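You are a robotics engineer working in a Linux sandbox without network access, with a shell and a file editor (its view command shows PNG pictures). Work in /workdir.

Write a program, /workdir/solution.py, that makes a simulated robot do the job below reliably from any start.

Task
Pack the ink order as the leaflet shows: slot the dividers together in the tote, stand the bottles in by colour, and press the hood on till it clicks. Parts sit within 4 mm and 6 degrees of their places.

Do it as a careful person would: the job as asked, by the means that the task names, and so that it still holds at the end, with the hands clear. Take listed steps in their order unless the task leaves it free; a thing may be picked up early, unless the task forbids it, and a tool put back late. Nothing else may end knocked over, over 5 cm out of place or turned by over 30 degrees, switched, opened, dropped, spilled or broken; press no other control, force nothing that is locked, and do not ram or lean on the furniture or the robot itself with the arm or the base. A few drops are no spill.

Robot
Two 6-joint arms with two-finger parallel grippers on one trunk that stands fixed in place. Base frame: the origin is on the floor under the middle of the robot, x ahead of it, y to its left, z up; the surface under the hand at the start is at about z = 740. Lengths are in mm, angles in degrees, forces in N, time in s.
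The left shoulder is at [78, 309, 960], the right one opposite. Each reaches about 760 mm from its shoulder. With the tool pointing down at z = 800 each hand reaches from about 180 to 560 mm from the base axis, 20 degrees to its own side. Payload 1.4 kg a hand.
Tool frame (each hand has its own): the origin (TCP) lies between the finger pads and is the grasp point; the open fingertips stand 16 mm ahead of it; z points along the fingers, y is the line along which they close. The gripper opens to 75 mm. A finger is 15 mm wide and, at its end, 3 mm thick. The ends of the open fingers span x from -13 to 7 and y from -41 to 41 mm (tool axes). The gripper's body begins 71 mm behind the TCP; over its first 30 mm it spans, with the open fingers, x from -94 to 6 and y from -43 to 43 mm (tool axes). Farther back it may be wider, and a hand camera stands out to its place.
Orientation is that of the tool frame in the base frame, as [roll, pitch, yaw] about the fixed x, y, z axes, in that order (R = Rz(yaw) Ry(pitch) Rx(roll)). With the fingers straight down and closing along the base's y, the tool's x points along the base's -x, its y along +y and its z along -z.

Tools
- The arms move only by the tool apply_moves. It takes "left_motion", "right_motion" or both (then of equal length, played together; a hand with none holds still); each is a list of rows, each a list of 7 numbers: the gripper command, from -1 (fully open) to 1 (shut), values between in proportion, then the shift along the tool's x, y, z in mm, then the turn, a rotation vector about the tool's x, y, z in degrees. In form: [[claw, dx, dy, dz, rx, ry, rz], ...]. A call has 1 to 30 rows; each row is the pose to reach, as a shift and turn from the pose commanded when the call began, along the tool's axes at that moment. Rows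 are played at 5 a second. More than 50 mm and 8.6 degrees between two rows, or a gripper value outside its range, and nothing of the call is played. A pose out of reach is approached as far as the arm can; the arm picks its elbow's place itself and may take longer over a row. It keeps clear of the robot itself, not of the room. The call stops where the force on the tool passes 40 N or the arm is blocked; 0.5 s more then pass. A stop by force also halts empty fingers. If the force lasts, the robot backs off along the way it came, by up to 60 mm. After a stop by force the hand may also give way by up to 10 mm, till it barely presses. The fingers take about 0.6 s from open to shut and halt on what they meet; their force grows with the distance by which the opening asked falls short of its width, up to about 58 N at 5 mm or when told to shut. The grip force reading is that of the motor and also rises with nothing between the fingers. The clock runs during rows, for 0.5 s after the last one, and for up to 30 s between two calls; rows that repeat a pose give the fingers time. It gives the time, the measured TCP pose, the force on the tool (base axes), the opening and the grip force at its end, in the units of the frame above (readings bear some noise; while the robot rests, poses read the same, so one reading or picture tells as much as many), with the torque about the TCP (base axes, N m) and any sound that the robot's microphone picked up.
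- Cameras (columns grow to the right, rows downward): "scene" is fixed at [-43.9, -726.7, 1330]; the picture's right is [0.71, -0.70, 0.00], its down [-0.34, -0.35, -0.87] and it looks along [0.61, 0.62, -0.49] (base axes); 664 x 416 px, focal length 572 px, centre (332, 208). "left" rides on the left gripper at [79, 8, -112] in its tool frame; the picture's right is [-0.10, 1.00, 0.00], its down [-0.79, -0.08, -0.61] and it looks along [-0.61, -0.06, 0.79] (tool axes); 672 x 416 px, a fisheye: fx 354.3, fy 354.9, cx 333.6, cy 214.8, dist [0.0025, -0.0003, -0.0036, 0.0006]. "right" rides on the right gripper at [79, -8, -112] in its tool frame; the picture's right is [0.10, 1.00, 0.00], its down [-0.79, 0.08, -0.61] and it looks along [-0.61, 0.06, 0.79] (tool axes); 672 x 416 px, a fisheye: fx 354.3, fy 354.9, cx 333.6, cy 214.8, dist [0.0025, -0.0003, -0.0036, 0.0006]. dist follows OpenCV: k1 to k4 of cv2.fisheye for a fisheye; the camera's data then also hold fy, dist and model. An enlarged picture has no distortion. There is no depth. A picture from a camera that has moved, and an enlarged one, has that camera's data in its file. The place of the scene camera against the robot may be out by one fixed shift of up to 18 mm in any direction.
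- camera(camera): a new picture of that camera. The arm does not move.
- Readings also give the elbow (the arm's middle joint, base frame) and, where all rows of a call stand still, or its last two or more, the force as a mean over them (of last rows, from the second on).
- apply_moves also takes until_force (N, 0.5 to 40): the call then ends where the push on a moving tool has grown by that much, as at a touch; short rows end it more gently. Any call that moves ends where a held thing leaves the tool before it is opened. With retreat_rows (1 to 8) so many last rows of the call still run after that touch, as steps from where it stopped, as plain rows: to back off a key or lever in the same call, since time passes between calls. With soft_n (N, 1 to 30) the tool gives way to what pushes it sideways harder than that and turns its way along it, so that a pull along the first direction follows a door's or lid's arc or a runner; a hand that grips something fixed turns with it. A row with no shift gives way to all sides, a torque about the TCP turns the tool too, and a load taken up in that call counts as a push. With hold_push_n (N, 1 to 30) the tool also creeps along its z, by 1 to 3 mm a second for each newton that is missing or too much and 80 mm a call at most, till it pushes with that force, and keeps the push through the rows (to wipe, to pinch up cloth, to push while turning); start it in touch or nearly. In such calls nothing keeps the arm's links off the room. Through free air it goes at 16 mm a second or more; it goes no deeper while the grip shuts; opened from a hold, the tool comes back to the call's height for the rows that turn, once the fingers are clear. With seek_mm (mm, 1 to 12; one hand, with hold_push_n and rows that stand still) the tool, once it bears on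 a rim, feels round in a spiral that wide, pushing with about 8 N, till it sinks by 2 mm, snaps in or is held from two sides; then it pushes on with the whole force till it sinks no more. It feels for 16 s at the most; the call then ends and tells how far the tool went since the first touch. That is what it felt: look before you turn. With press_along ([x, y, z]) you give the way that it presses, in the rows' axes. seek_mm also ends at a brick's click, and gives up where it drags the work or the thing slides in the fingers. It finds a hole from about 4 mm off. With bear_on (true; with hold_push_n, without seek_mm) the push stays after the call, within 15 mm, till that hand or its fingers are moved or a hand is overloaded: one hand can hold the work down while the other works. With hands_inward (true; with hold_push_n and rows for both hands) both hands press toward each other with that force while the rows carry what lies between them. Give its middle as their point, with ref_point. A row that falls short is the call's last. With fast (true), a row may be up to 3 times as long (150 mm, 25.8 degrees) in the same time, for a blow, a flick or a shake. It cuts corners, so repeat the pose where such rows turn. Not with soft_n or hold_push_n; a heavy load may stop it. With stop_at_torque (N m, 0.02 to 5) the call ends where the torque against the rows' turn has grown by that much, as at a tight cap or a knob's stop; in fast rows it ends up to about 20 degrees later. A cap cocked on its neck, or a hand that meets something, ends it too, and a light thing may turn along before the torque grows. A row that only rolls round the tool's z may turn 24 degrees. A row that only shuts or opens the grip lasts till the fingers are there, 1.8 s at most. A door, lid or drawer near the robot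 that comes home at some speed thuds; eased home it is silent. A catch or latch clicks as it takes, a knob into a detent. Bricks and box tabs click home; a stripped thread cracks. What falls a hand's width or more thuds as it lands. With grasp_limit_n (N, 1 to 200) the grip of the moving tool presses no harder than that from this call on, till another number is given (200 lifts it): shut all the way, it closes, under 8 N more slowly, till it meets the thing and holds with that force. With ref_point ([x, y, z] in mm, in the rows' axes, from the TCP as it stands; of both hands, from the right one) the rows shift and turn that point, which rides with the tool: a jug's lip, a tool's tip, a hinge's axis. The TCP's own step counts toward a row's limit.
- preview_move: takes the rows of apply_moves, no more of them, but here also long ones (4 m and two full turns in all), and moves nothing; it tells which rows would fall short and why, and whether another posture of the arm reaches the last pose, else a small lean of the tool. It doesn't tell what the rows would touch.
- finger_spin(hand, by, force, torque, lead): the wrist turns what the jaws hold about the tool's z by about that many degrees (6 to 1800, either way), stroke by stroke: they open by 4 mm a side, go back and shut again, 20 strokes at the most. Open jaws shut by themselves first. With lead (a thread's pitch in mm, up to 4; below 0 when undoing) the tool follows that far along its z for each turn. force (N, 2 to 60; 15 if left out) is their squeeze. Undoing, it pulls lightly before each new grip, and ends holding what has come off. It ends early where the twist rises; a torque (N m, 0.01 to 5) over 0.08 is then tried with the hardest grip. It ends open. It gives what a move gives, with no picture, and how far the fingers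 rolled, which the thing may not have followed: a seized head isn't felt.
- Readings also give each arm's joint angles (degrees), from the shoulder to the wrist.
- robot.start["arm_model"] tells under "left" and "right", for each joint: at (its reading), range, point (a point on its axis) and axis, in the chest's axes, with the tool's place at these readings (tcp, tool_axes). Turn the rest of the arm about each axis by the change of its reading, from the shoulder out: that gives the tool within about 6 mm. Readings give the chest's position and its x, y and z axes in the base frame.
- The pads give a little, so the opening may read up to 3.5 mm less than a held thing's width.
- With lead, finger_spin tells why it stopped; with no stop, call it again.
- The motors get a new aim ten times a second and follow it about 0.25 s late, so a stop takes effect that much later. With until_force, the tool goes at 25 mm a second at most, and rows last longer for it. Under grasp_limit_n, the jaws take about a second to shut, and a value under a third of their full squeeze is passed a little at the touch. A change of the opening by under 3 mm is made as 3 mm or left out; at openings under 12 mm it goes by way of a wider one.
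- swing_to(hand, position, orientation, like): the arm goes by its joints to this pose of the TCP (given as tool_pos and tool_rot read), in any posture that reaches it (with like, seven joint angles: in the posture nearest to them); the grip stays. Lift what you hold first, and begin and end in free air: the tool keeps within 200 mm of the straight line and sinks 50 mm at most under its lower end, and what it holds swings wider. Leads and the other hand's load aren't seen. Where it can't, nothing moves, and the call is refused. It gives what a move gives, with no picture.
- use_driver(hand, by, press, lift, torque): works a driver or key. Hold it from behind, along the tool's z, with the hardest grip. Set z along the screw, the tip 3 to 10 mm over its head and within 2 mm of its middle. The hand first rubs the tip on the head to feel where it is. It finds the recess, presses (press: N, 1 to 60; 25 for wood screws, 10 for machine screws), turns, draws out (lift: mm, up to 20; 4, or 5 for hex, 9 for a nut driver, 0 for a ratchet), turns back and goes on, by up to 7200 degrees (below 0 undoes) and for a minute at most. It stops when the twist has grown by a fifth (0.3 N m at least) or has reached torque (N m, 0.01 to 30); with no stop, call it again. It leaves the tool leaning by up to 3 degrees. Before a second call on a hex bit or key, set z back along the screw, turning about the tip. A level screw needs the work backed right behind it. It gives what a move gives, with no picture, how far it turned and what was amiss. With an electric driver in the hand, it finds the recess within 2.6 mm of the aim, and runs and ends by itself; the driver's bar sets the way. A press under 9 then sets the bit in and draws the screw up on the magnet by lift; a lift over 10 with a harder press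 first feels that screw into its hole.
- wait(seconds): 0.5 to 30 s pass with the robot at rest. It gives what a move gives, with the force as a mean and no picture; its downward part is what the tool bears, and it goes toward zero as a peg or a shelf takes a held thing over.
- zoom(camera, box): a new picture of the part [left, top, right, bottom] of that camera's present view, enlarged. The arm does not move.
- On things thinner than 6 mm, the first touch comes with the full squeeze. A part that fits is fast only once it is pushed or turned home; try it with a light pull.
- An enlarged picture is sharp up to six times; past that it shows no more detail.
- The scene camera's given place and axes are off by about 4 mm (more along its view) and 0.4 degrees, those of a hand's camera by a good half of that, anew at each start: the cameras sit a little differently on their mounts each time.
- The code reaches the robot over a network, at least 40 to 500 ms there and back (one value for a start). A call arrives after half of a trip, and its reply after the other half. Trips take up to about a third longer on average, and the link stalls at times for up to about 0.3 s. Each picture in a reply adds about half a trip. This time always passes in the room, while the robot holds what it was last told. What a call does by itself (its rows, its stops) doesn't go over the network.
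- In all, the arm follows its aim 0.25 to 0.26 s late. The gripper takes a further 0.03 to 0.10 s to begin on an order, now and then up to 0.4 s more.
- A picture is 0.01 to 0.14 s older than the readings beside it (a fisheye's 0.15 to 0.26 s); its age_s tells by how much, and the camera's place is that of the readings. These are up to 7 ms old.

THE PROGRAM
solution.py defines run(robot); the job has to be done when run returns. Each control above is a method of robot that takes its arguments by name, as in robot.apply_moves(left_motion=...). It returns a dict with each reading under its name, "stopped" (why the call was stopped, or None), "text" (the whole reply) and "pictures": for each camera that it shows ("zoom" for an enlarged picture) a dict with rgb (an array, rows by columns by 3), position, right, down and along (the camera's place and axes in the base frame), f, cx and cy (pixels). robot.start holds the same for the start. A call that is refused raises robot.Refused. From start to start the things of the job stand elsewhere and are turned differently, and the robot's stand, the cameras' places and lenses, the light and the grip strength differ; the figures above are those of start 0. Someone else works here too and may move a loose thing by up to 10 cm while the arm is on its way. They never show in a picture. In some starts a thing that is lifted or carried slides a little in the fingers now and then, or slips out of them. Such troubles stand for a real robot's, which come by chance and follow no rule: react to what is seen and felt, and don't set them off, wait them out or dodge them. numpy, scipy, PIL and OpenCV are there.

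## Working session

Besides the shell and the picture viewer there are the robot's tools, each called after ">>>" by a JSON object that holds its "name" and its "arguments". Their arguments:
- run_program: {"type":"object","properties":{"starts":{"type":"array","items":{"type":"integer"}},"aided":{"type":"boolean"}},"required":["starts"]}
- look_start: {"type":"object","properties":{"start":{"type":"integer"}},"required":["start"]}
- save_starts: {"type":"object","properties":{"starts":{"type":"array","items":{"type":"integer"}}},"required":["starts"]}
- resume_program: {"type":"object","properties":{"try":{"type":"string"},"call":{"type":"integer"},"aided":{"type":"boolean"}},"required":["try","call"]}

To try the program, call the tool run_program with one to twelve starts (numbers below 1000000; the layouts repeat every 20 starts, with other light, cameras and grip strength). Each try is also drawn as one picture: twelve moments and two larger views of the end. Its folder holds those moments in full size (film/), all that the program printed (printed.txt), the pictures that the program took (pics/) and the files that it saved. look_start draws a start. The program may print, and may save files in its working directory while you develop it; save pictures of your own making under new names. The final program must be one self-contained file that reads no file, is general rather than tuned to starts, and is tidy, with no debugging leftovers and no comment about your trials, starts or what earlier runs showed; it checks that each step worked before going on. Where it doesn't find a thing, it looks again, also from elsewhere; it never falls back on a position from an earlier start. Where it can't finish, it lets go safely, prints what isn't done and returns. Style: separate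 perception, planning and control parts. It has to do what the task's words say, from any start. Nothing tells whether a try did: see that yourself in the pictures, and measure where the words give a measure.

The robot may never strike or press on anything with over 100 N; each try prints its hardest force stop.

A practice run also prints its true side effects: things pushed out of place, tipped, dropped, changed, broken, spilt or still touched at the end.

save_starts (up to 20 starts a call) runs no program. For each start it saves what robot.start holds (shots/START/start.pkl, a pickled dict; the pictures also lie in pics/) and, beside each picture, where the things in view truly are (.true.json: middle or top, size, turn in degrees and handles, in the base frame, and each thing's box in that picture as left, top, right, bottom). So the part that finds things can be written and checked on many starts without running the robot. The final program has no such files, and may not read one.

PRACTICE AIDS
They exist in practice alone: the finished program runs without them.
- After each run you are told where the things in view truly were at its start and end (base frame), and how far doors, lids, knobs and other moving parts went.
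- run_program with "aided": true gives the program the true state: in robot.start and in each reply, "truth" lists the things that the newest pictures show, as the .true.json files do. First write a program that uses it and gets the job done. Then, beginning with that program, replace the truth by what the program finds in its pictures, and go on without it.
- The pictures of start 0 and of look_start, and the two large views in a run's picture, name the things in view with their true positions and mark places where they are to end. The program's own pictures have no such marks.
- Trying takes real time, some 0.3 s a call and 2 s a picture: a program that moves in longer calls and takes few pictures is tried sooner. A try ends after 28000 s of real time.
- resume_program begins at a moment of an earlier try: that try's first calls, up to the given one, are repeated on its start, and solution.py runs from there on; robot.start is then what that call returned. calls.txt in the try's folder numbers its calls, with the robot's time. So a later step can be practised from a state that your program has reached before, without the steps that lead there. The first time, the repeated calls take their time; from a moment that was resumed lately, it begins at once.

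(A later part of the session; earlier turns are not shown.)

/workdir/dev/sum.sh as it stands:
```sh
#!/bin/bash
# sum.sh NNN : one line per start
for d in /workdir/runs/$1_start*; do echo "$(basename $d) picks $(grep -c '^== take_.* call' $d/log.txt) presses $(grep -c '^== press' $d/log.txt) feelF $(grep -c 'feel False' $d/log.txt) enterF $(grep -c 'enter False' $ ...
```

```bash
cd /workdir; cat src/50_planning.py src/60_control.py
```

```text
# =============================================================================
# Planning: grasps, clearances and paths.
# =============================================================================

AMPLE = 30.0            # a clearance beyond which more makes no difference
FINGER_CREDIT = 9.0     # the fingers may come this much closer to things than the rest of the hand
RELAY_COST = 45.0       # of setting a bottle down on its way
DIVIDER_OPENING, BOTTLE_OPENING, NARROW_OPENING, HOOD_OPENING = 18.0, 44.0, 38.0, 36.0


def obstacles(scene, *apart):
    """What a hand must keep clear of, as (body, pose) pairs."""
    placed = [(thing.hull, thing.frame) for thing in scene.things if thing not in apart]
    return placed + [(LEAFLET_HULL, scene.tote.frame)]


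def partner_body(hand):
    return hand_body(hand.partner.opening, 10), hand.partner.frame


def clearance(frames, points, placed):
    """For each pose, the least distance of the points that ride on it from the table and the bodies."""
    frames = np.asarray(frames)
    cloud = (points @ frames[:, :3, :3].transpose(0, 2, 1) + frames[:, None, :3, 3]).reshape(-1, 3)
    least = np.minimum(cloud[:, 2] - TABLE, AMPLE)
    for body, frame in placed:
        local = apply(inverse(frame), cloud)
        near = np.all((local > body.corners.min(0) - AMPLE) & (local < body.corners.max(0) + AMPLE), 1)
        if near.any():
            least[near] = np.minimum(least[near], body.clearance(local[near]))
    return least.reshape(len(frames), -1).min(1)


def hand_clearance(tools, opening, placed):
    fingers, rest = hand_probes(opening)
    return np.minimum(clearance(tools, fingers, placed) + FINGER_CREDIT, clearance(tools, rest, placed))


def within_reach(hand, tool, pivot, most=40):
    """The joints for a pose, tipped toward the robot about a pivot if it is out of reach, and that tip."""
    outward = unit((tool[:3, 3] - hand.linkage.points[0]) * [1, 1, 0])
    tips = np.arange(0, most + 0.1, 0.5)
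    joints, room = hand.joints_for([turned_about(tool, pivot, tip * np.cross(outward, UP)) for tip in tips])
    first = np.flatnonzero(room >= 1)
    return (joints[first[0]], tips[first[0]]) if len(first) else (None, np.inf)


def straight_path(hand, *goals, pivot=(0, 0, 0), step=10.0):
    """Joints along straight lines of the tool; pivot is in the tool frame."""
    tools = []
    for start, goal in zip((hand.frame, *goals), goals):
        change = offset(start, goal)
        count = int(max(np.linalg.norm(change[:3]), 3 * np.linalg.norm(change[3:])) / step) + 1
        tools += [nudge(start, change * share) for share in np.arange(1, count + 1) / count]
    path = [within_reach(hand, tool, apply(tool, pivot))[0] for tool in tools]
    if any(joints is None for joints in path):
        raise Failure(f"the {hand.side} hand cannot reach there")


def free_path(scene, hand, goal_joints):
    """Joints from here to the goal, over an arch as high as it takes to clear the things."""
    start, load = hand.joints, hand.load
    placed = obstacles(scene, load) + [partner_body(hand)]
    change = offset(hand.frame, hand.tool_at(goal_joints))
    count = int(max(np.linalg.norm(change[:3]) / 18, np.linalg.norm(change[3:]) / 3.5,
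                    np.abs(goal_joints - start).max() / 4)) + 3
    share = np.linspace(0, 1, count + 1)
    progress = (1 - np.cos(np.pi * share)) / 2
    best = (-np.inf, None)
    for arch in (0, 2, 4, 7, 10, 14):
        path = start + np.outer(progress, goal_joints - start)
        path[:, 1] -= arch * np.minimum(1, 1.3 * np.sin(np.pi * share))
        tools = np.array([hand.tool_at(joints) for joints in path])
        gaps = hand_clearance(tools, hand.opening, placed)
        if load is not None:
            gaps = np.minimum(gaps, clearance(tools @ load.place, surface_points(load.hull), placed))
        wanted = np.minimum(22, np.minimum(gaps[0] - 2 + 90 * progress, gaps[-1] - 2 + 90 * (1 - progress)))
        shortfall = np.min(gaps - wanted)
        if shortfall >= 0:
            return path[1:]
        if shortfall > best[0]:
            best = (shortfall, path[1:])
    if best[0] < -16:
        raise Failure(f"the {hand.side} hand has no free way")
    return best[1]


def surface_points(body):
    return np.vstack([body.corners, Body.outline(body, None, 15.0)[0]])


@dataclass
class End:
    """Where a thing is taken from or put: the poses that will do, each with its cost."""
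    thing: object
    options: list
    top: float              # the hand must also reach the thing with its origin at this height
    others: tuple = ()      # obstacles besides the things


@dataclass
class Transfer:
    """One hand's way of taking a thing from where it is to a goal."""
    cost: float = np.inf
    hand: object = None
    thing: object = None
    source: np.ndarray = None   # the thing's pose, among those that look the same
    grip: np.ndarray = None     # the tool's pose in the thing's frame
    goal: np.ndarray = None
    opening: float = 0.0

    def poised(self, distance):
        """The tool's pose some way short of its grip on the thing."""
        tool = self.thing.frame @ self.grip
        return shifted(tool, distance * unit(UP - tool[:3, 1] * tool[2, 1]))

    def keep_turn(self, anchor):
        """Of the thing's newly measured pose, keep only where one of its points is."""
        shift = apply(self.thing.frame, anchor) - apply(self.source, anchor)
        self.thing.move_to(shifted(self.source, shift), self.thing.holder)


def alike(frame, yaws, cost=0.0):
    return [(nudge(frame, [0, 0, 0, 0, 0, yaw]), cost) for yaw in yaws]


def rate_end(scene, hand, end, grips, opening):
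    """For each grip the cost of the best option, by the room to move and to things, and that option."""
    frames, costs = (np.array(column) for column in zip(*end.options))
    tools = frames[:, None] @ np.array([grip for grip, _ in grips])
    raised = tools.copy()
    raised[..., 2, 3] += end.top - frames[:, None, 2, 3]
    joints, room = hand.joints_for(tools)
    room = np.minimum(room, hand.joints_for(raised)[1])
    gaps = np.zeros_like(room)
    if (room >= 1).any():
        gaps[room >= 1] = hand_clearance(tools[room >= 1], opening, [*obstacles(scene, end.thing), *end.others])
    costs = (costs[:, None] + np.where(gaps < 5, np.inf, 0.35 * np.maximum(24 - gaps, 0) ** 2)
             + 0.15 * np.maximum(22 - room, 0) ** 2
             + 0.04 * np.abs(joints[..., 5]) + 0.1 * np.abs(joints[..., 4] - 90))
    return costs.min(0), frames[costs.argmin(0)]


def plan_transfers(scene, hand_costs, sources, goals, grips, opening):
    """For each source and each goal the cheapest transfer; the grips come with their costs."""
    table = [[Transfer() for _ in goals] for _ in sources]
    for side, hand_cost in hand_costs.items():
        hand = scene.hands[side]
        rated = [[rate_end(scene, hand, end, grips, opening) for end in ends] for ends in (sources, goals)]
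        for (i, (taking, taken)), (j, (putting, put)) in itertools.product(*map(enumerate, rated)):
            costs = hand_cost + taking + putting + [cost for _, cost in grips]
            k = costs.argmin()
            if costs[k] < table[i][j].cost:
                table[i][j] = Transfer(costs[k], hand, sources[i].thing, taken[k], grips[k][0], put[k], opening)
    return table


def cheapest(*rows):
    return min(itertools.chain(*rows), key=lambda transfer: transfer.cost, default=Transfer())


def plan_route(scene, sources, stops, goals, grips, opening):
    """A bottle's transfer to a goal, or first to a stop on the table if that is better."""
    transfers = partial(plan_transfers, scene, {"right": 0, "left": 8}, grips=grips, opening=opening)
    direct = cheapest(*transfers(sources, goals))
    if direct.cost < RELAY_COST + 40:
        return direct
    onward = [cheapest(row).cost + RELAY_COST for row in transfers(stops, goals)]
    return cheapest([direct], *([replace(first, cost=first.cost + rest) for first, rest in zip(row, onward)]
                                for row in transfers(sources, stops)))


def free_spots(scene, radius, *apart):
    """Places on the table with nothing within a radius."""
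    spots = np.array([(x, y, TABLE) for x in range(360, 561, 50) for y in range(-476, 477, 56)], float)
    gaps = [body.clearance(apply(inverse(frame), spots + 10 * UP)) for body, frame in obstacles(scene, *apart)]
    return spots[np.min(gaps, 0) > radius]


def plan_set_down(scene, hand):
    """A pose on the table for what a hand holds."""
    load = hand.load
    spots = free_spots(scene, np.linalg.norm(load.hull.corners[:, :2], axis=1).max() + 25, load)
    frames = [lying(spot + BOTTLE_RADIUS * UP, heading) @ upright([0, 0, -50], side) for spot in spots
              for heading in range(0, 360, 30) for side in (0, 180)] if load.colour in BOTTLES else []
    options = [(frame, 500) for frame in frames] + [
        option for spot in spots for option in alike(pose(spot), range(0, 360, 15))]
    if options:
        costs, goals = rate_end(scene, hand, End(load, options, TABLE + 50), [(inverse(load.place), 0)], hand.opening)
        if np.isfinite(costs[0]):
            return goals[0]
    raise Failure(f"there is no place to set the {load.name} down")


def plan_divider(scene, dividers, seat, length):
    """A divider is gripped on its top edge between the slots, by fingers that lean along it.

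    Far away it may be let go once it is in its guides, and go in leaning toward the robot.
    """
    spots = {LONG: {-85: 12, -70: 9, -25: 0, -12: 3, 0: 8, 12: 3, 25: 0}, SHORT: {-60: 11, -50: 9, -3: 0}}[length]
    grips = [(pose([x, 0, DIVIDER_HEIGHT - 10], tool_rotation(0, lean)), cost + 0.5 * abs(lean - 20))
             for x, cost in spots.items() for lean in np.arange(5, 71, 2.5)]
    endings = [(0, 0, 0), (18, 0, 20), (34, 0, 30)]
    if length == LONG:
        endings += [(42, 0, 36)] + [(45, s * roll, 36 + 5 * roll) for roll in (4, 8, 10, 12) for s in (-1, 1)]
    options = [(frame @ pose([0, 0, height], turn([roll, 0, 0])), cost) for height, roll, cost in endings
               for frame, _ in alike(scene.tote.frame @ seat, (0, 180))]
    goal = End(None, options, TABLE + (TOTE_RIM if length == LONG else DIVIDER_TOP) + 5)
    sources = [End(divider, alike(divider.frame, (0, 180)), divider.frame[2, 3] + 20) for divider in dividers]
    return cheapest(*plan_transfers(scene, {"left": 0, "right": 25}, sources, [goal], grips, DIVIDER_OPENING))


def standing_end(bottle, position, yaws=range(-90, 91, 10)):
    in_tote = position[2] > TABLE + TOTE_FLOOR / 2 and (bottle is None or bottle.holder is not None)
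    return End(bottle, alike(pose(position), yaws), TABLE + (DIVIDER_TOP + 10 if in_tote else 20))


def lying_end(bottle, middle, headings):
    options = [(lying(middle, heading) @ upright(-BOTTLE_HULL.middle, side + roll), 0.01 * roll ** 2)
               for heading in headings for side in (0, 180) for roll in range(-36, 37, 12)]
    return End(bottle, options, middle[2] + 40)


CAP_GRIPS = [(pose(CAP_CENTRE, tool_rotation(0, lean)), 0.025 * (lean - 20) ** 2) for lean in np.arange(10, 61, 2.5)]
SIDE_GRIPS = [(pose(CAP_CENTRE, tool_rotation(0, lean)) @ pose([0, 0, -7]), 0.1 * abs(lean - 60))
              for lean in (*range(-65, -34, 5), *range(35, 126, 5))]


def plan_bottle(scene, bottles, cells):
    """The next move of a standing bottle, toward the cell that is hardest to reach."""
    sources = [standing_end(bottle, bottle.frame[:3, 3]) for bottle in bottles]
    goals = [standing_end(None, apply(scene.tote.frame, cell)) for cell in cells]
    for goal in goals:
        goal.thing = next((bottle for bottle in bottles if bottle.holder is scene.tote), None)
    table = plan_transfers(scene, {"right": 0, "left": 8}, sources, goals, CAP_GRIPS, BOTTLE_OPENING)
    hardest = np.argmax([cheapest(column).cost for column in zip(*table)])
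    stops = [standing_end(None, spot) for spot in free_spots(scene, BOTTLE_RADIUS + 28)]
    return plan_route(scene, sources, stops, [goals[hardest]], CAP_GRIPS, BOTTLE_OPENING)


def plan_raising(scene, bottle):
    """A lying bottle is gripped across its cap and stood up, or first laid down where that can be done."""
    heading = np.degrees(np.arctan2(bottle.frame[1, 2], bottle.frame[0, 2]))
    goals = [replace(standing_end(None, spot, range(-180, 180, 15)), thing=bottle)
             for spot in free_spots(scene, BOTTLE_RADIUS + 28, bottle)]
    stops = [lying_end(bottle, spot + BOTTLE_RADIUS * UP, [way])
             for spot in free_spots(scene, BOTTLE_HEIGHT / 2 + 25, bottle)[:14] for way in range(-90, 91, 45)]
    return plan_route(scene, [lying_end(bottle, bottle.middle, [heading])], stops, goals, SIDE_GRIPS, NARROW_OPENING)


def plan_clearing(scene, bottle):
    """Take the nearest standing bottle that can be moved away from one that cannot be got at."""
    def distance(position):
        return np.linalg.norm(position[:2] - apply(bottle.frame, CAP_CENTRE)[:2])

    near = sorted((other for other in scene.bottles() if other.holder is None and other is not bottle
                   and not is_lying(other.frame) and distance(other.middle) < 170), key=lambda b: distance(b.middle))
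    goals = [standing_end(None, spot) for spot in free_spots(scene, BOTTLE_RADIUS + 28) if distance(spot) > 190]
    table = plan_transfers(scene, {"right": 0, "left": 8}, [standing_end(other, other.frame[:3, 3]) for other in near],
                           goals, CAP_GRIPS, BOTTLE_OPENING)
    return next((plan for plan in map(cheapest, table) if plan.hand), Transfer())


def plan_hood(scene):
    """The hood is gripped across its handle, by fingers that lean along it."""
    grips = [(pose([x, 0, HOOD_SIZE[2] + 18], tool_rotation(0, lean)), 0.4 * abs(x) + 0.5 * abs(lean - 15))
             for x in (0, -10, -18) for lean in np.arange(5, 76, 2.5)]
    source = End(scene.hood, alike(scene.hood.frame, (0, 180)), scene.hood.frame[2, 3] + 30)
    goal = End(scene.hood, alike(scene.tote.frame @ HOOD_SEAT, (0, 180)), TABLE + TOTE_FLOOR + BOTTLE_HEIGHT + 14)
    return cheapest(*plan_transfers(scene, {"left": 0, "right": 8}, [source], [goal], grips, HOOD_OPENING))


def plan_press(scene, hands, point, others=()):
    """One of the hands, and its pose with the shut fingertips on a point."""
    grips = [(pose(rotation=tool_rotation(0, lean)) @ pose(-FINGERTIP), abs(lean - 10.0))
             for lean in np.arange(5, 51, 2.5)]
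    end = End(None, alike(pose(point + 10 * UP), np.arange(-60, 61, 5)), point[2] + 25, others)
    best = cheapest(*plan_transfers(scene, {hand.side: 0 for hand in hands}, [end], [end], grips, 0))
    if best.hand is None:
        raise Failure("no hand can press there")
    return best.hand, shifted(best.goal @ best.grip, -10 * UP)


@dataclass
class Gate:
    """A level that a point of a thing has to pass on its way in; poses are in the tote's frame."""
    key: list               # that point, in the thing's frame
    goal: np.ndarray        # the thing's pose as it passes
    tolerances: list = ()   # of its shift and turn about the point; the third is for the hovering height
    way: list = ()          # or else the poses by which it feels its way through
    aim: float = -7.0       # the height to go for
    passed: float = -2.0    # the height that counts as through


def divider_gates(seat, length, roll):
    """A divider goes in with its front raised and a little ahead, is drawn back to the wall, and is levelled."""
    end = length / 2

    def tipped(along, ahead, level, tip):
        lifted = seat @ pose([ahead + along, 0, level - TOTE_FLOOR], turn([roll, 0, 0]) @ turn([0, -tip, 0]))
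        return lifted @ pose([-along, 0, 0])

    if length == LONG:
        first = Gate([-end, 0, 0], tipped(-end, 3, TOTE_RIM, 4), [2, 1.5, 3, 2, 1.3, 0.9])
        stations = [(-4, 3, 3.2), (-3, -7, 0.5) if abs(roll) > 5 else (-3, -12, 1)]
    else:
        first = Gate([0, 0, 0], tipped(0, 4.5, DIVIDER_TOP, 5.5), [2.5, 1.5, 3, 1.5, 2, 1.5])
        stations = [(4, 4, 5), (-4, 2, 4.5), (-3, -14, 2)]
    way = [tipped(end, ahead, TOTE_RIM + level, tip) for ahead, level, tip in stations]
    return [first, Gate([end, 0, 0], tipped(end, 0, TOTE_RIM, 0), way=way)]


def bottle_gates(seat):
    """The mouth of a bottle's cell, and its floor."""
    return (Gate([0, 0, 0], shifted(seat, DIVIDER_HEIGHT * UP), [1.1, 1.1, 3, 2, 2, 30]),
            Gate([0, 0, 0], seat, [1.4, 1.4, 4, 1.2, 1.2, 30], aim=-1.5, passed=2.0))


def hood_gates(seat, corner):
    """The hood goes on with one corner lowered and a little outside, is drawn against the tote, and is levelled."""
    outward = np.array([*corner, 0])
    key = outward * [TOTE_OUTSIDE[1], TOTE_OUTSIDE[0], 0]

    def tipped(outside, level, share):
        shift = outside * outward + (level + TOTE_RIM - TOTE_FLANGE) * UP
        return seat @ pose(key + shift, turn(share * np.cross(UP, outward * [4.7, 6.7, 0]))) @ pose(-key)

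    stations = [(4.5, -7, 1), (-4.5, -7.5, 1), (-4, -9, 0.35), (-2, -13, 0)]
    return [Gate(key, tipped(4.5, 0, 1), [2.5, 2.5, 3, 1.5, 1.5, 1.2]),
            Gate(-key, tipped(0, 0, 0), way=[tipped(*station) for station in stations])]


# =============================================================================
# Control: one hand, on joints that are soft, stick and have play.
# =============================================================================

JOINT_SCATTER = np.array([0.12, 0.3, 0.5, 0.2, 0.12, 0.15])     # of the places where the joints stop
STIFFNESS = np.radians([80, 80, 80, 12, 12, 12]) * 1000         # in N mm a degree
SWIVEL_PLAY = 0.3
SHOULDER = np.eye(6)[1]
WIDE_VIEW = [70, 0, 600, 60]


class Slipped(Failure):
    def __init__(self, thing):
        super().__init__(f"the {thing.name} slipped out of the fingers")
        self.thing = thing


class Trail:
    """Learns how far each joint stops from its aim: a sag, and a dead band against its motion."""

    def __init__(self):
        self.state = np.c_[np.zeros(6), [0.25, 0.85, 0.45, 0.5, 0.42, 0.45]]
        self.doubt = np.array([np.diag([0.1, 0.1]) ** 2] * 6)

    def lead(self, directions):
        return self.state[:, 0] + directions * self.state[:, 1]

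    def unsettle(self, by):
        self.doubt[:, 0, 0] += np.square(by)

    def learn(self, lag, directions):
        self.unsettle(0.04)
        for joint in np.flatnonzero(directions):
            slope, doubt = np.array([1, directions[joint]]), self.doubt[joint]
            gain = doubt @ slope / (slope @ doubt @ slope + JOINT_SCATTER[joint] ** 2)
            self.state[joint] += gain * np.clip(lag[joint] - slope @ self.state[joint], -1, 1)
            doubt -= np.outer(gain, slope @ doubt)


class Hand:
    def __init__(self, robot, side, calibration):
        self.robot, self.side, self.calibration = robot, side, calibration
        self.linkage = calibration.linkages[side]
        self._take(robot.start)
        self.aim, self.aim_known = self.read, True
        self.mount = self.stated_mount = inverse(self.read) @ View(robot.start["pictures"][side]).camera
        self.trail = Trail()
        self.play = 0.0                 # where the first joint stands in its play
        self.stuck = np.zeros(6)        # the ways that joints failed to go at the last step
        self.claw, self.load, self.partner = -1.0, None, None
        self.heard = ""

    @property
    def frame(self):
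        return self.tool_at(self.joints)

    @property
    def camera(self):
        return self.frame @ self.mount

    def tool_at(self, joints):
        return self.calibration.tool(self.side, joints)

    def joints_for(self, tools):
        return self.calibration.joints(self.side, tools)

    def _take(self, reply):
        angles = Rotation.from_euler("xyz", reply[f"{self.side}_tool_rot"], degrees=True)
        self._set(pose(reply[f"{self.side}_tool_pos"], angles.as_matrix()))
        self.opening = float(reply[f"{self.side}_grip_width"])
        self.force = np.array(reply[f"{self.side}_wrist_force"], float)
        self.reply = reply

    def _set(self, read):
        self.read, self.joints = read, self.linkage.solve(read)[0]

    def _call(self, control, **arguments):
        try:
            reply = control(**arguments)
        except self.robot.Refused as refusal:
            raise Failure(f"the robot refused a call: {refusal}") from refusal
        self.heard += "".join(line for line in reply["text"].splitlines() if line.startswith("heard"))
        return reply

    def look(self, points=None):
        """A picture of the whole view below the fingers, or an enlarged one of some points."""
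        box = WIDE_VIEW if points is None else self._box(points)
        view = View(self._call(self.robot.zoom, camera=self.side, box=box)["pictures"]["zoom"])
        self._set(view.camera @ inverse(self.stated_mount))
        return view

    def _box(self, points):
        lens = View(self.robot.start["pictures"][self.side])
        seen = apply(inverse(self.camera), points)
        flat = seen[:, :2] / np.maximum(seen[:, 2:], 1)
        middle, half = (flat.min(0) + flat.max(0)) / 2, np.ptp(flat, axis=0).max() / 2 + 0.03
        left, right = lens.project([[middle[0] + s * half, middle[1], 1] for s in (-1, 1)])
        row = (left[1] + right[1]) / 2
        if half > 0.9 or row < 10 or left[0] < 0 or right[0] > lens.size[0]:
            return WIDE_VIEW
        return [int(left[0]), int(row) - 10, int(right[0]), int(row) + 10]

    def _play(self, aims):
        """Send the joints' aims, a row each.  Tells why the call stopped, if it did."""
        poses = [self.linkage.forward(aim)[0] for aim in aims]
        before, rows = self.joints, []
        for target in poses:
            start = rows[-1] if rows else self.aim
            change = offset(start, target)
            count = int(max(np.linalg.norm(change[:3]) / 45, np.linalg.norm(change[3:]) / 8)) + 1
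            rows += [nudge(start, change * (k + 1) / count) for k in range(count)]
        stopped = None
        while rows and not stopped:
            batch, rows = rows[:30], rows[30:]
            motion = [[self.claw, *map(float, offset(self.aim, row))] for row in batch]
            reply = self._call(self.robot.apply_moves, **{f"{self.side}_motion": motion})
            for hand in (self, self.partner):
                hand._take(reply)
            stopped = self.reply["stopped"]
            if stopped or "out of reach" in self.reply["text"]:
                self.aim, self.aim_known = self.read, False
            else:
                self.aim = batch[-1]
        swivel, self.stuck = self.joints[0] - before[0], np.zeros(6)
        self.play = np.clip(self.play + swivel, -SWIVEL_PLAY / 2, SWIVEL_PLAY / 2)
        for hand in (self, self.partner):
            hand.check_load()
        return stopped

    def check_load(self):
        if self.load is not None and self.opening < self.load.width / 3:
            lost, self.load = self.load, None
            lost.move_to(lost.frame)
            raise Slipped(lost)

    def _learn(self, directions):
        if self.aim_known:
            self.trail.learn(self.linkage.solve(self.aim)[0] - self.joints, directions)

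    def follow(self, path, touching=False):
        """Go through these joint angles, with each aim led by the joint's dead band."""
        aims, last, directions = [], self.joints, np.zeros(6)
        for joints in path:
            directions = np.clip(directions + (joints - last) / 0.15, -1, 1)
            aims.append(joints + self.trail.lead(directions))
            last = joints
        stopped = self._play(aims + aims[-1:])
        if not touching:
            self._learn(np.trunc(directions))
        return stopped

    def step(self, change, touching=False):
        """Turn some joints a little, and leave the others stuck where they are."""
        before, directions = self.joints, np.sign(change)
        lead, lag = self.trail.lead(directions), self.linkage.solve(self.aim)[0] - before
        start = before + np.where(self.stuck * directions > 0, directions * np.maximum(directions * lead, directions * lag), lead)
        start[0] += (directions[0] * SWIVEL_PLAY / 2 - self.play) * abs(directions[0])
        count = int(np.abs(change).max() / 0.8) + 1
        self._play([start + change * min(k, count) / count for k in range(1, count + 2)])
        moved = directions * (self.joints - before)
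        self.stuck = directions * (moved < 0.4 * np.abs(change))
        if not touching:
            self._learn(directions * (moved > 0.2))

    def creep(self, miss, touching=False):
        """Make miss(joints), a vector of errors in units of their tolerances, smaller.

        Every joint that moves adds some error, so only those move that are worth it.
        Tells whether any did.
        """
        now, slopes = miss(self.joints), slopes_of(lambda change: miss(self.joints + change), 6)
        scatter = np.sum(slopes ** 2, 0) * JOINT_SCATTER ** 2
        best = (np.inf, np.zeros(6))
        for chosen in itertools.product((0, 1), repeat=6):
            used = slopes * chosen
            change = -np.linalg.solve(used.T @ used + 0.01 * np.eye(6), used.T @ now)
            cost = np.sum((used @ change + now) ** 2) + scatter @ chosen + 0.01 * change @ change
            if cost < best[0] and self.linkage.room(self.joints + change) > -3:
                best = (cost, change)
        if best[1].any():
            self.step(best[1], touching)
        return best[1].any()

    def push(self, joints, force):
        """Bear down with the fingertips in a posture, by aiming each joint beyond it as far as that takes."""
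        torques = -force * slopes_of(lambda change: apply(self.tool_at(joints + change), FINGERTIP), 6)[2]
        bend = np.degrees(torques) / STIFFNESS
        start, end = self.linkage.solve(self.aim)[0], joints + bend + self.trail.lead(np.clip(bend, -1, 1))
        count = int(np.abs(end - start).max() / 0.8) + 1
        return self._play([start + (end - start) * min(k, count) / count for k in range(1, count + 4)])

    def lowered(self, joints, rider, height):
        """The joints after the shoulder alone has brought a frame that rides on the tool to a height."""
        here, there = ((self.tool_at(joints + angle * SHOULDER) @ rider)[2, 3] for angle in (0, 1))
        return joints + SHOULDER * (height - here) / (there - here)

    def set_opening(self, opening):
        self.claw = 1 - 2 * opening / FULL_OPENING
        self._play([self.linkage.solve(self.aim)[0]] * 2)

    def reset_aim(self):
        """After a stop the commanded pose is not known; in free air, command one outright."""
        if not self.aim_known:
            aim, angles = self.read, Rotation.from_matrix(self.read[:3, :3]).as_euler("xyz", degrees=True)
            try:
                self._take(self._call(
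                    self.robot.swing_to, hand=self.side, position=aim[:3, 3].tolist(), orientation=angles.tolist(),
                    like=list(map(float, self.reply[f"{self.side}_joint angles"]))))
            except Failure:
                return
            self.aim, self.aim_known = aim, not self.reply["stopped"]
```

```bash
cd /workdir; dev/sum.sh 023; for s in 0 3 13 19; do echo "--- $s"; grep -n "^!!\|  packed\|  hood \[\|heard" runs/023_start$s/log.txt | cut -c1-330; done
```

```text
023_start0 picks 18 presses 1 feelF 0 enterF 0 seatF 0 steerF 2 | Setback with the red bottles: a red bottle was not found. The order is packed.  calls 511 t 993.3 cpu 104
023_start13 picks 18 presses 1 feelF 0 enterF 0 seatF 0 steerF 0 | The order is packed.  calls 564 t 910.2 cpu 95
023_start19 picks 20 presses 1 feelF 0 enterF 0 seatF 0 steerF 2 | Setback with the hood: the hood is not where it was. The order is packed.  calls 589 t 1164.8 cpu 111
023_start3 picks 19 presses 1 feelF 0 enterF 0 seatF 0 steerF 1 | Setback with the red bottles: a red bottle was not found. Setback with the hood: the hood does not sit on the tote. The order is packed.  calls 600 t 1016.1 cpu 116
--- 0
712:  packed bla[0.0 0.0 0.0] bla[-1.5 -1.0 -0.6] bla[-1.7 -1.6 -0.5] bla[-1.4 -1.9 -0.3]
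1053:  packed bla[0.0 0.0 0.0] bla[-0.9 -0.1 -0.4] bla[-1.3 -0.7 -0.5] bla[-1.4 -1.3 -0.4] blu[-1.0 -1.9 -1.2] blu[-0.9 -2.1 -1.0] blu[0.1 -0.6 -0.4] blu[-1.4 -0.9 -0.5]
1276:!! Setback with the red bottles: a red bottle was not found. call 429 t 777
1292:  packed bla[-0.3 0.1 -0.2] bla[-0.6 -0.1 -0.4] bla[-1.3 -1.3 -0.6] bla[-1.6 -1.9 -0.5] blu[-0.3 -2.3 -1.0] blu[-0.8 -2.8 -1.2] blu[0.1 -0.9 -0.7] blu[-1.4 -1.5 -0.8] red[0.0 0.0 0.0] red[-1.4 -0.6 -1.1] red[0.8 -0.3 -0.4]
1468:  packed bla[-0.3 0.1 -0.2] bla[-0.8 -0.0 -0.5] bla[-1.1 -1.1 -0.6] bla[-1.4 -1.2 -0.6] blu[-0.8 -1.8 -1.2] blu[-0.7 -2.3 -1.2] blu[0.1 -0.7 -0.9] blu[-1.4 -1.1 -1.0] red[0.0 0.0 0.0] red[-0.9 -0.2 -1.2] red[0.9 -0.4 -0.8] red[-2.2 -0.9 -0.8]
1499:  hood [4.0 -6.1 86.1 5.5 7.5 0.4] in hand [75.1 3.6 40.1 0.1 -113.6 0.2]
1504:  hood [1.9 -6.3 84.0 4.5 7.2 1.0] in hand [78.0 3.1 39.2 -1.1 -113.8 -0.5]
1509:  hood [5.5 -8.4 41.2 6.2 5.2 0.1] in hand [78.9 4.3 40.8 -1.0 -113.7 -0.4]
1516:  hood [5.6 -3.9 37.8 7.2 5.1 -0.2] in hand [80.6 5.9 39.5 -0.9 -113.7 -0.1]
1523:  hood [4.0 -7.2 23.8 6.1 5.7 -0.8] in hand [80.8 7.0 39.1 -0.1 -113.7 -0.1]
1530:  hood [-1.0 -0.7 0.7 -1.3 0.8 0.4] in hand [76.9 3.7 42.6 -0.9 -113.4 -1.4]
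1539:  hood [-1.2 -0.9 0.3 -1.0 0.1 0.6] in hand [-0.9 1.2 49.5 -0.7 0.9 -89.4]
1544:  hood [0.9 -1.7 2.1 -0.3 0.0 0.6] in hand [-1.7 -0.9 51.3 -0.2 0.2 -89.4]
1556:    play left c505 t974 n5 dq[-0.00 0.09 0.16 -0.05 -0.03 -0.10] lag[-0.07 4.56 1.60 4.56 0.36 0.07] b46 z131.8 F[1 0 10] w0.0  heard: snap
1567:!! The order is packed. call 511 t 993
1568:!! calls 511 t 993.3 cpu 104 call 511 t 993
--- 3
748:  packed bla[-1.2 0.0 -0.5] bla[-1.7 -1.7 -0.8] bla[-2.8 1.1 -0.4] bla[-2.6 -1.6 -0.4]
1106:  packed bla[-0.5 0.8 -0.3] bla[-1.3 -1.3 -0.6] bla[-2.1 2.2 -0.3] bla[-2.1 -0.6 -0.5] blu[-1.2 -0.1 -0.8] blu[-1.4 -0.6 -1.0] blu[0.0 0.0 0.0] blu[-2.1 -2.0 -1.1]
1383:!! Setback with the red bottles: a red bottle was not found. call 474 t 751
1399:  packed bla[-1.0 0.7 -0.8] bla[-1.3 -1.7 -0.7] bla[-2.1 2.3 -0.5] bla[-1.7 0.1 -0.5] blu[-1.4 -0.8 -1.2] blu[-1.9 -0.2 -1.5] blu[0.0 0.0 0.0] blu[-2.1 -2.3 -1.4] red[0.0 0.0 0.0] red[-1.8 -0.6 -1.4] red[-2.2 -2.5 -1.0]
1518:  packed bla[-0.4 0.8 -0.9] bla[-1.2 -1.7 -0.6] bla[-1.9 2.6 -0.6] bla[-1.6 0.2 -0.7] blu[-1.6 -0.4 -1.5] blu[-1.5 -0.1 -1.7] blu[0.0 0.0 0.0] blu[-2.1 -1.9 -1.3] red[0.0 0.0 0.0] red[-1.7 -0.3 -1.8] red[-2.3 -2.1 -1.0] red[-1.8 -0.3 -1.0]
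1549:  hood [1.9 -11.2 81.9 5.7 6.2 0.2] in hand [78.5 -1.2 43.0 0.2 -117.3 0.2]
1554:  hood [0.2 -12.1 80.5 4.1 6.1 0.7] in hand [80.8 -2.3 42.3 -1.3 -117.3 -1.3]
1559:  hood [0.2 -9.4 38.4 6.0 5.0 0.4] in hand [83.7 -1.5 41.6 -1.1 -117.7 -0.8]
1566:  hood [4.6 -8.0 38.2 7.5 5.7 0.3] in hand [85.1 -1.4 41.3 -1.4 -117.5 -0.5]
1573:  hood [5.7 -4.6 39.3 7.9 5.3 0.8] in hand [86.3 -1.3 41.0 -1.9 -117.5 -0.6]
1580:  hood [3.5 -7.5 24.6 7.1 6.4 0.8] in hand [86.1 -1.0 41.0 -1.7 -117.1 0.1]
1587:  hood [0.1 4.6 10.7 0.3 -0.7 -0.1] in hand [82.8 -1.4 42.1 -1.5 -117.4 -0.5]
1596:  hood [4.5 -0.3 5.3 -0.1 2.3 -0.1] in hand [-0.3 -4.5 54.5 1.7 1.9 -90.0]
1601:  hood [5.0 -1.0 6.4 -0.1 3.3 -1.0] in hand [-1.0 -5.0 55.6 2.5 2.6 -91.0]
1602:!! Setback with the hood: the hood does not sit on the tote. call 548 t 892
1608:  hood [3.3 -1.5 5.4 -1.0 3.2 -0.6] in hand [-1.5 -3.3 54.6 1.8 3.3 -90.6]
1613:  hood [4.9 -0.8 6.3 -0.1 3.3 -1.1] in hand [-0.8 -4.9 55.5 2.5 2.6 -91.0]
1642:  hood [3.2 -8.0 86.7 6.6 5.8 0.8] in hand [74.8 -2.4 44.9 -0.2 -119.4 -0.2]
1647:  hood [2.1 -8.3 83.0 5.0 5.2 0.9] in hand [78.2 -2.6 45.6 -1.2 -120.0 -1.8]
1652:  hood [-1.1 -8.7 39.9 6.1 5.9 0.6] in hand [81.0 -1.8 43.3 -1.9 -119.4 -0.8]
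1659:  hood [3.7 -4.6 32.7 6.8 5.2 0.1] in hand [80.8 -2.1 43.7 -1.6 -119.4 -0.5]
1666:  hood [1.4 -6.2 21.7 5.8 5.7 -0.1] in hand [81.8 -1.2 43.2 -1.5 -119.5 -0.7]
1673:  hood [-2.9 0.3 0.6 -0.0 1.4 0.2] in hand [78.0 -3.4 44.4 -1.0 -118.8 -0.7]
1682:  hood [-2.3 -0.3 0.0 -0.6 0.6 0.1] in hand [-0.3 2.3 49.2 0.0 0.9 -89.9]
1687:  hood [1.0 -1.6 2.4 -0.2 0.0 -0.1] in hand [-1.6 -1.0 51.6 -0.2 0.2 -90.1]
1703:    play left c594 t997 n5 dq[0.09 0.09 0.29 -0.17 -0.11 -0.01] lag[-0.14 5.85 3.23 5.86 -0.22 0.13] b47 z128.4 F[0 0 15] w0.0  heard: snap
1714:!! The order is packed. call 600 t 1016
1715:!! calls 600 t 1016.1 cpu 116 call 600 t 1016
--- 13
730:  packed bla[0.0 0.0 0.0] bla[-1.4 -0.1 -0.5] bla[-2.0 -1.6 -0.6] bla[-1.2 1.7 -0.1]
1084:  packed bla[0.0 0.0 0.0] bla[-1.2 -0.0 -0.5] bla[-2.2 -1.1 -0.6] bla[-1.0 2.0 -0.1] blu[-1.7 -0.3 -0.9] blu[-1.0 -2.3 -1.2] blu[-0.8 -0.5 -0.7] blu[-1.9 -1.4 -0.8]
1511:  packed bla[0.0 0.0 0.0] bla[-1.3 0.3 -0.6] bla[-2.2 -1.0 -0.7] bla[-1.0 1.9 -0.3] blu[-1.3 -0.3 -0.9] blu[-0.6 -2.3 -1.1] blu[-0.8 -0.3 -1.0] blu[-1.8 -1.1 -0.9] red[-0.6 -0.7 -0.7] red[0.0 0.0 0.0] red[-0.9 1.5 -0.6] red[0.4 0.2 -0.3]
1538:  hood [0.1 -8.9 83.5 5.5 6.1 0.5] in hand [80.4 1.9 34.8 -0.0 -112.5 0.0]
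1543:  hood [-4.1 -8.3 80.4 4.8 5.7 1.3] in hand [85.4 2.0 32.3 -1.3 -112.8 -0.2]
1548:  hood [1.3 -9.6 35.2 6.1 6.1 -1.1] in hand [87.5 4.0 31.1 0.0 -112.3 0.1]
1555:  hood [6.0 -6.8 37.7 6.4 5.5 -0.3] in hand [86.9 3.8 32.0 -0.1 -112.5 -0.1]
1562:  hood [5.8 -5.7 37.7 6.7 5.6 -0.1] in hand [86.4 2.7 32.8 -0.1 -112.5 -0.1]
1569:  hood [4.1 -7.7 24.2 5.9 6.4 -0.1] in hand [84.8 2.3 33.3 0.1 -112.5 0.1]
1576:  hood [-2.4 0.5 -1.9 -1.1 0.2 0.7] in hand [84.4 0.2 35.4 -0.8 -112.6 -0.5]
1585:  hood [-2.3 -0.7 0.0 -1.1 0.8 0.1] in hand [-0.7 2.3 49.2 -0.3 1.5 -89.9]
1590:  hood [-1.2 -1.9 0.5 -1.2 0.4 0.5] in hand [-1.9 1.2 49.7 -0.6 1.3 -89.5]
1602:    play left c558 t892 n6 dq[0.01 0.23 -0.00 0.07 0.02 -0.00] lag[0.05 4.43 2.27 6.03 0.04 0.08] b45 z129.3 F[1 -0 11] w0.0  heard: snap
1613:!! The order is packed. call 564 t 910
1614:!! calls 564 t 910.2 cpu 95 call 564 t 910
--- 19
841:  packed bla[-0.7 -1.5 -0.8] bla[-1.5 -0.3 -0.5] bla[-1.8 -0.7 -0.4] bla[-2.3 0.6 -0.3]
1247:  packed bla[-0.5 -1.8 -1.1] bla[-1.6 -0.7 -0.6] bla[-2.2 -1.0 -0.6] bla[-2.2 1.0 -0.5] blu[-1.9 -1.0 -1.1] blu[-1.7 -1.0 -1.5] blu[-1.8 0.3 -0.6] blu[-1.5 0.2 -0.6]
1598:  packed bla[-0.1 -2.0 -1.4] bla[-1.2 -0.7 -0.6] bla[-2.3 -0.9 -0.6] bla[-1.2 1.5 -0.5] blu[-1.8 -1.1 -1.2] blu[-1.3 -1.1 -1.6] blu[-1.6 0.5 -0.7] blu[-1.2 0.6 -0.9] red[1.8 -1.3 -0.4] red[0.6 1.0 -0.5] red[0.1 1.1 -0.2] red[-0.7 -1.7 -0.8]
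1617:!! Setback with the hood: the hood is not where it was. call 540 t 1025
1649:  hood [-0.9 -13.4 86.5 5.7 6.4 1.2] in hand [77.3 -6.6 43.3 -0.0 -107.2 -0.0]
1654:  hood [-3.6 -13.0 83.4 5.4 6.5 1.9] in hand [81.3 -6.5 41.7 -1.0 -107.1 0.2]
1659:  hood [1.0 -11.7 37.4 5.3 6.0 -0.1] in hand [80.6 -8.5 42.7 -1.2 -106.6 -0.2]
1666:  hood [5.3 -6.2 35.7 5.7 4.9 -0.7] in hand [79.8 -9.6 43.2 -1.2 -107.1 -1.5]
1673:  hood [5.5 -4.1 36.8 6.4 4.9 -0.6] in hand [79.1 -9.6 43.6 -1.0 -107.2 -1.2]
1680:  hood [4.1 -6.4 22.5 5.0 5.6 -0.3] in hand [80.0 -8.8 43.2 -1.2 -106.9 -1.2]
1687:  hood [-1.2 -0.3 0.8 -0.7 -0.0 -0.1] in hand [79.1 -9.5 44.5 -0.9 -106.9 -1.1]
1696:  hood [1.1 -2.1 0.9 -1.6 -0.0 -0.5] in hand [-2.1 -1.1 50.1 -1.3 1.2 -90.5]
1701:  hood [2.0 -3.6 1.6 -1.4 -0.1 -0.8] in hand [-3.6 -2.0 50.8 -1.2 1.0 -90.8]
1715:    play right c583 t1143 n5 dq[-0.06 0.14 0.08 0.08 -0.01 -0.06] lag[0.05 4.73 2.37 4.51 -0.11 0.24] b45 z132.8 F[-0 0 12] w0.0  heard: snap
1726:!! The order is packed. call 589 t 1165
1727:!! calls 589 t 1164.8 cpu 111 call 589 t 1165
```

```bash
cd /workdir; grep -n "  bottles\|^==\|^!!" runs/023_start0/log.txt | sed -n '/take_bottle/,$p' | grep -v "done:" | cut -c1-220 | sed -n '30,75p'; sed -n '1600,1625p' runs/023_start19/log.txt | cut -c1-200
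```

```text
1066:  bottles red[629 -194] red[510 -271] red[426 -432] red[595 -352] 12
1068:== take_bottle red bottle call 353 t 640
1075:  bottles red[426 -432] red[610 -353] red[644 -192] red[523 -271] 12
1086:== set_bottle red bottle call 360 t 656
1136:== take_bottle red bottle call 377 t 685
1141:  bottles red[426 -432] red[591 -351] 11
1160:== set_bottle red bottle call 388 t 704
1216:== take_bottle red bottle call 407 t 735
1225:  bottles red[432 -440] 11
1236:== set_bottle red bottle call 414 t 750
1276:!! Setback with the red bottles: a red bottle was not found. call 429 t 777
1277:== let_go call 429 t 777
1278:== inspect_cells call 429 t 777
1293:== survey_bottles call 431 t 781
1304:  bottles red[626 -197] bla~[689 -92] bla~[752 55] 14
1317:  bottles bla~[689 -92] red[627 -196] bla~[753 77] 14
1335:  bottles bla~[689 -92] red[627 -196] bla~[753 77] 14
1348:  bottles bla~[689 -92] bla~[753 77] red[627 -198] 14
1359:  bottles bla~[689 -92] bla~[753 77] red[627 -198] 14
1384:  bottles bla~[689 -92] bla~[753 77] red[632 -198] 14
1402:  bottles bla~[689 -92] bla~[753 77] red[628 -197] bla~[736 26] 15
1405:== take_bottle red bottle call 446 t 826
1409:  bottles bla~[689 -92] bla~[753 77] bla~[736 26] red[629 -200] 15
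1420:== set_bottle red bottle call 453 t 840
1454:== inspect_cells call 465 t 867
1479:== take_hood hood call 470 t 881
1493:== set_hood hood call 477 t 898
1545:== press_hood call 497 t 945
1549:== bear_down 22 call 500 t 961
1564:== let_go call 509 t 983
1567:!! The order is packed. call 511 t 993
1568:!! calls 511 t 993.3 cpu 104 call 511 t 993
    play left c534 t1013 n12 dq[-12.64 22.82 -26.42 -5.87 -0.37 2.45] lag[-0.41 0.42 -0.24 -0.28 -0.26 0.33] b53 z239.6 F[-2 -1 -1] w18.0 
    look left pic210 f301
      fit hood s0.14 n369 d[-0.2 1.1 0.0 -0.5 0.4 1.4] 0.2s
      fit hood s0.67 n353 d[1.3 6.4 0.0 0.2 0.2 64.6] 0.1s
      fit hood s0.66 n353 d[4.4 4.9 -0.1 0.3 0.1 34.6] 0.1s
      fit hood s0.67 n353 d[6.2 2.0 -0.0 0.3 0.1 4.6] 0.1s
      fit hood s0.66 n353 d[6.5 -1.3 -0.1 0.3 -0.1 -25.4] 0.1s
      fit hood s0.66 n353 d[4.9 -4.3 -0.0 0.3 -0.1 -55.4] 0.1s
 plan plan_hood hood left g-18 lean73 cost70 from[553 425] to[590 -58 789] tilt0
== take_hood hood call 535 t 1013
    play left c537 t1022 n32 dq[1.51 -6.34 67.00 -112.27 -10.97 -0.78] lag[0.05 -0.81 0.64 -1.01 -0.23 0.09] b120 z145.9 F[1 0 -1] w36.0 
    look left pic211 f301
      fit handle s0.76 n37 d[6.0 0.5 -4.3 0.3 -0.3 -0.2] 0.1s
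    play left c539 t1025 n6 dq[-0.03 2.89 -0.06 -3.16 0.41 0.31] lag[-0.12 0.80 0.18 -1.01 0.15 0.63] b120 z134.1 F[-0 -0 2] w36.0 
   step want[-0.00 3.12 -0.00 -3.60 0.22 0.53] got[-0.03 2.89 -0.06 -3.16 0.41 0.31]
    look left pic212 f301
      fit handle s0.78 n16 d[1.2 1.4 0.6 0.1 -0.1 0.0] 0.2s
!! Setback with the hood: the hood is not where it was. call 540 t 1025
== let_go call 540 t 1025
    play left c541 t1028 n8 dq[0.07 -12.46 -3.35 15.34 0.09 0.03] lag[-0.23 -0.67 -0.70 0.78 -0.15 0.09] b117 z201.5 F[-0 -1 -2] w36.0 
    play left c542 t1035 n29 dq[-1.47 15.83 -63.36 100.18 11.23 1.12] lag[-0.23 0.62 -0.70 0.68 0.15 0.01] b53 z238.4 F[-2 -1 -1] w36.0 
    look left pic213 f301
      fit hood s0.16 n369 d[-9.1 -15.1 -10.3 -0.5 -0.5 3.1] 0.2s
      fit hood s0.67 n357 d[1.3 6.7 0.1 0.2 0.3 64.5] 0.1s
      fit hood s0.62 n357 d[9.9 7.0 -5.5 0.0 -1.1 34.3] 0.1s
      fit hood s0.61 n357 d[12.3 1.0 -5.8 -0.3 -1.1 4.3] 0.1s
```

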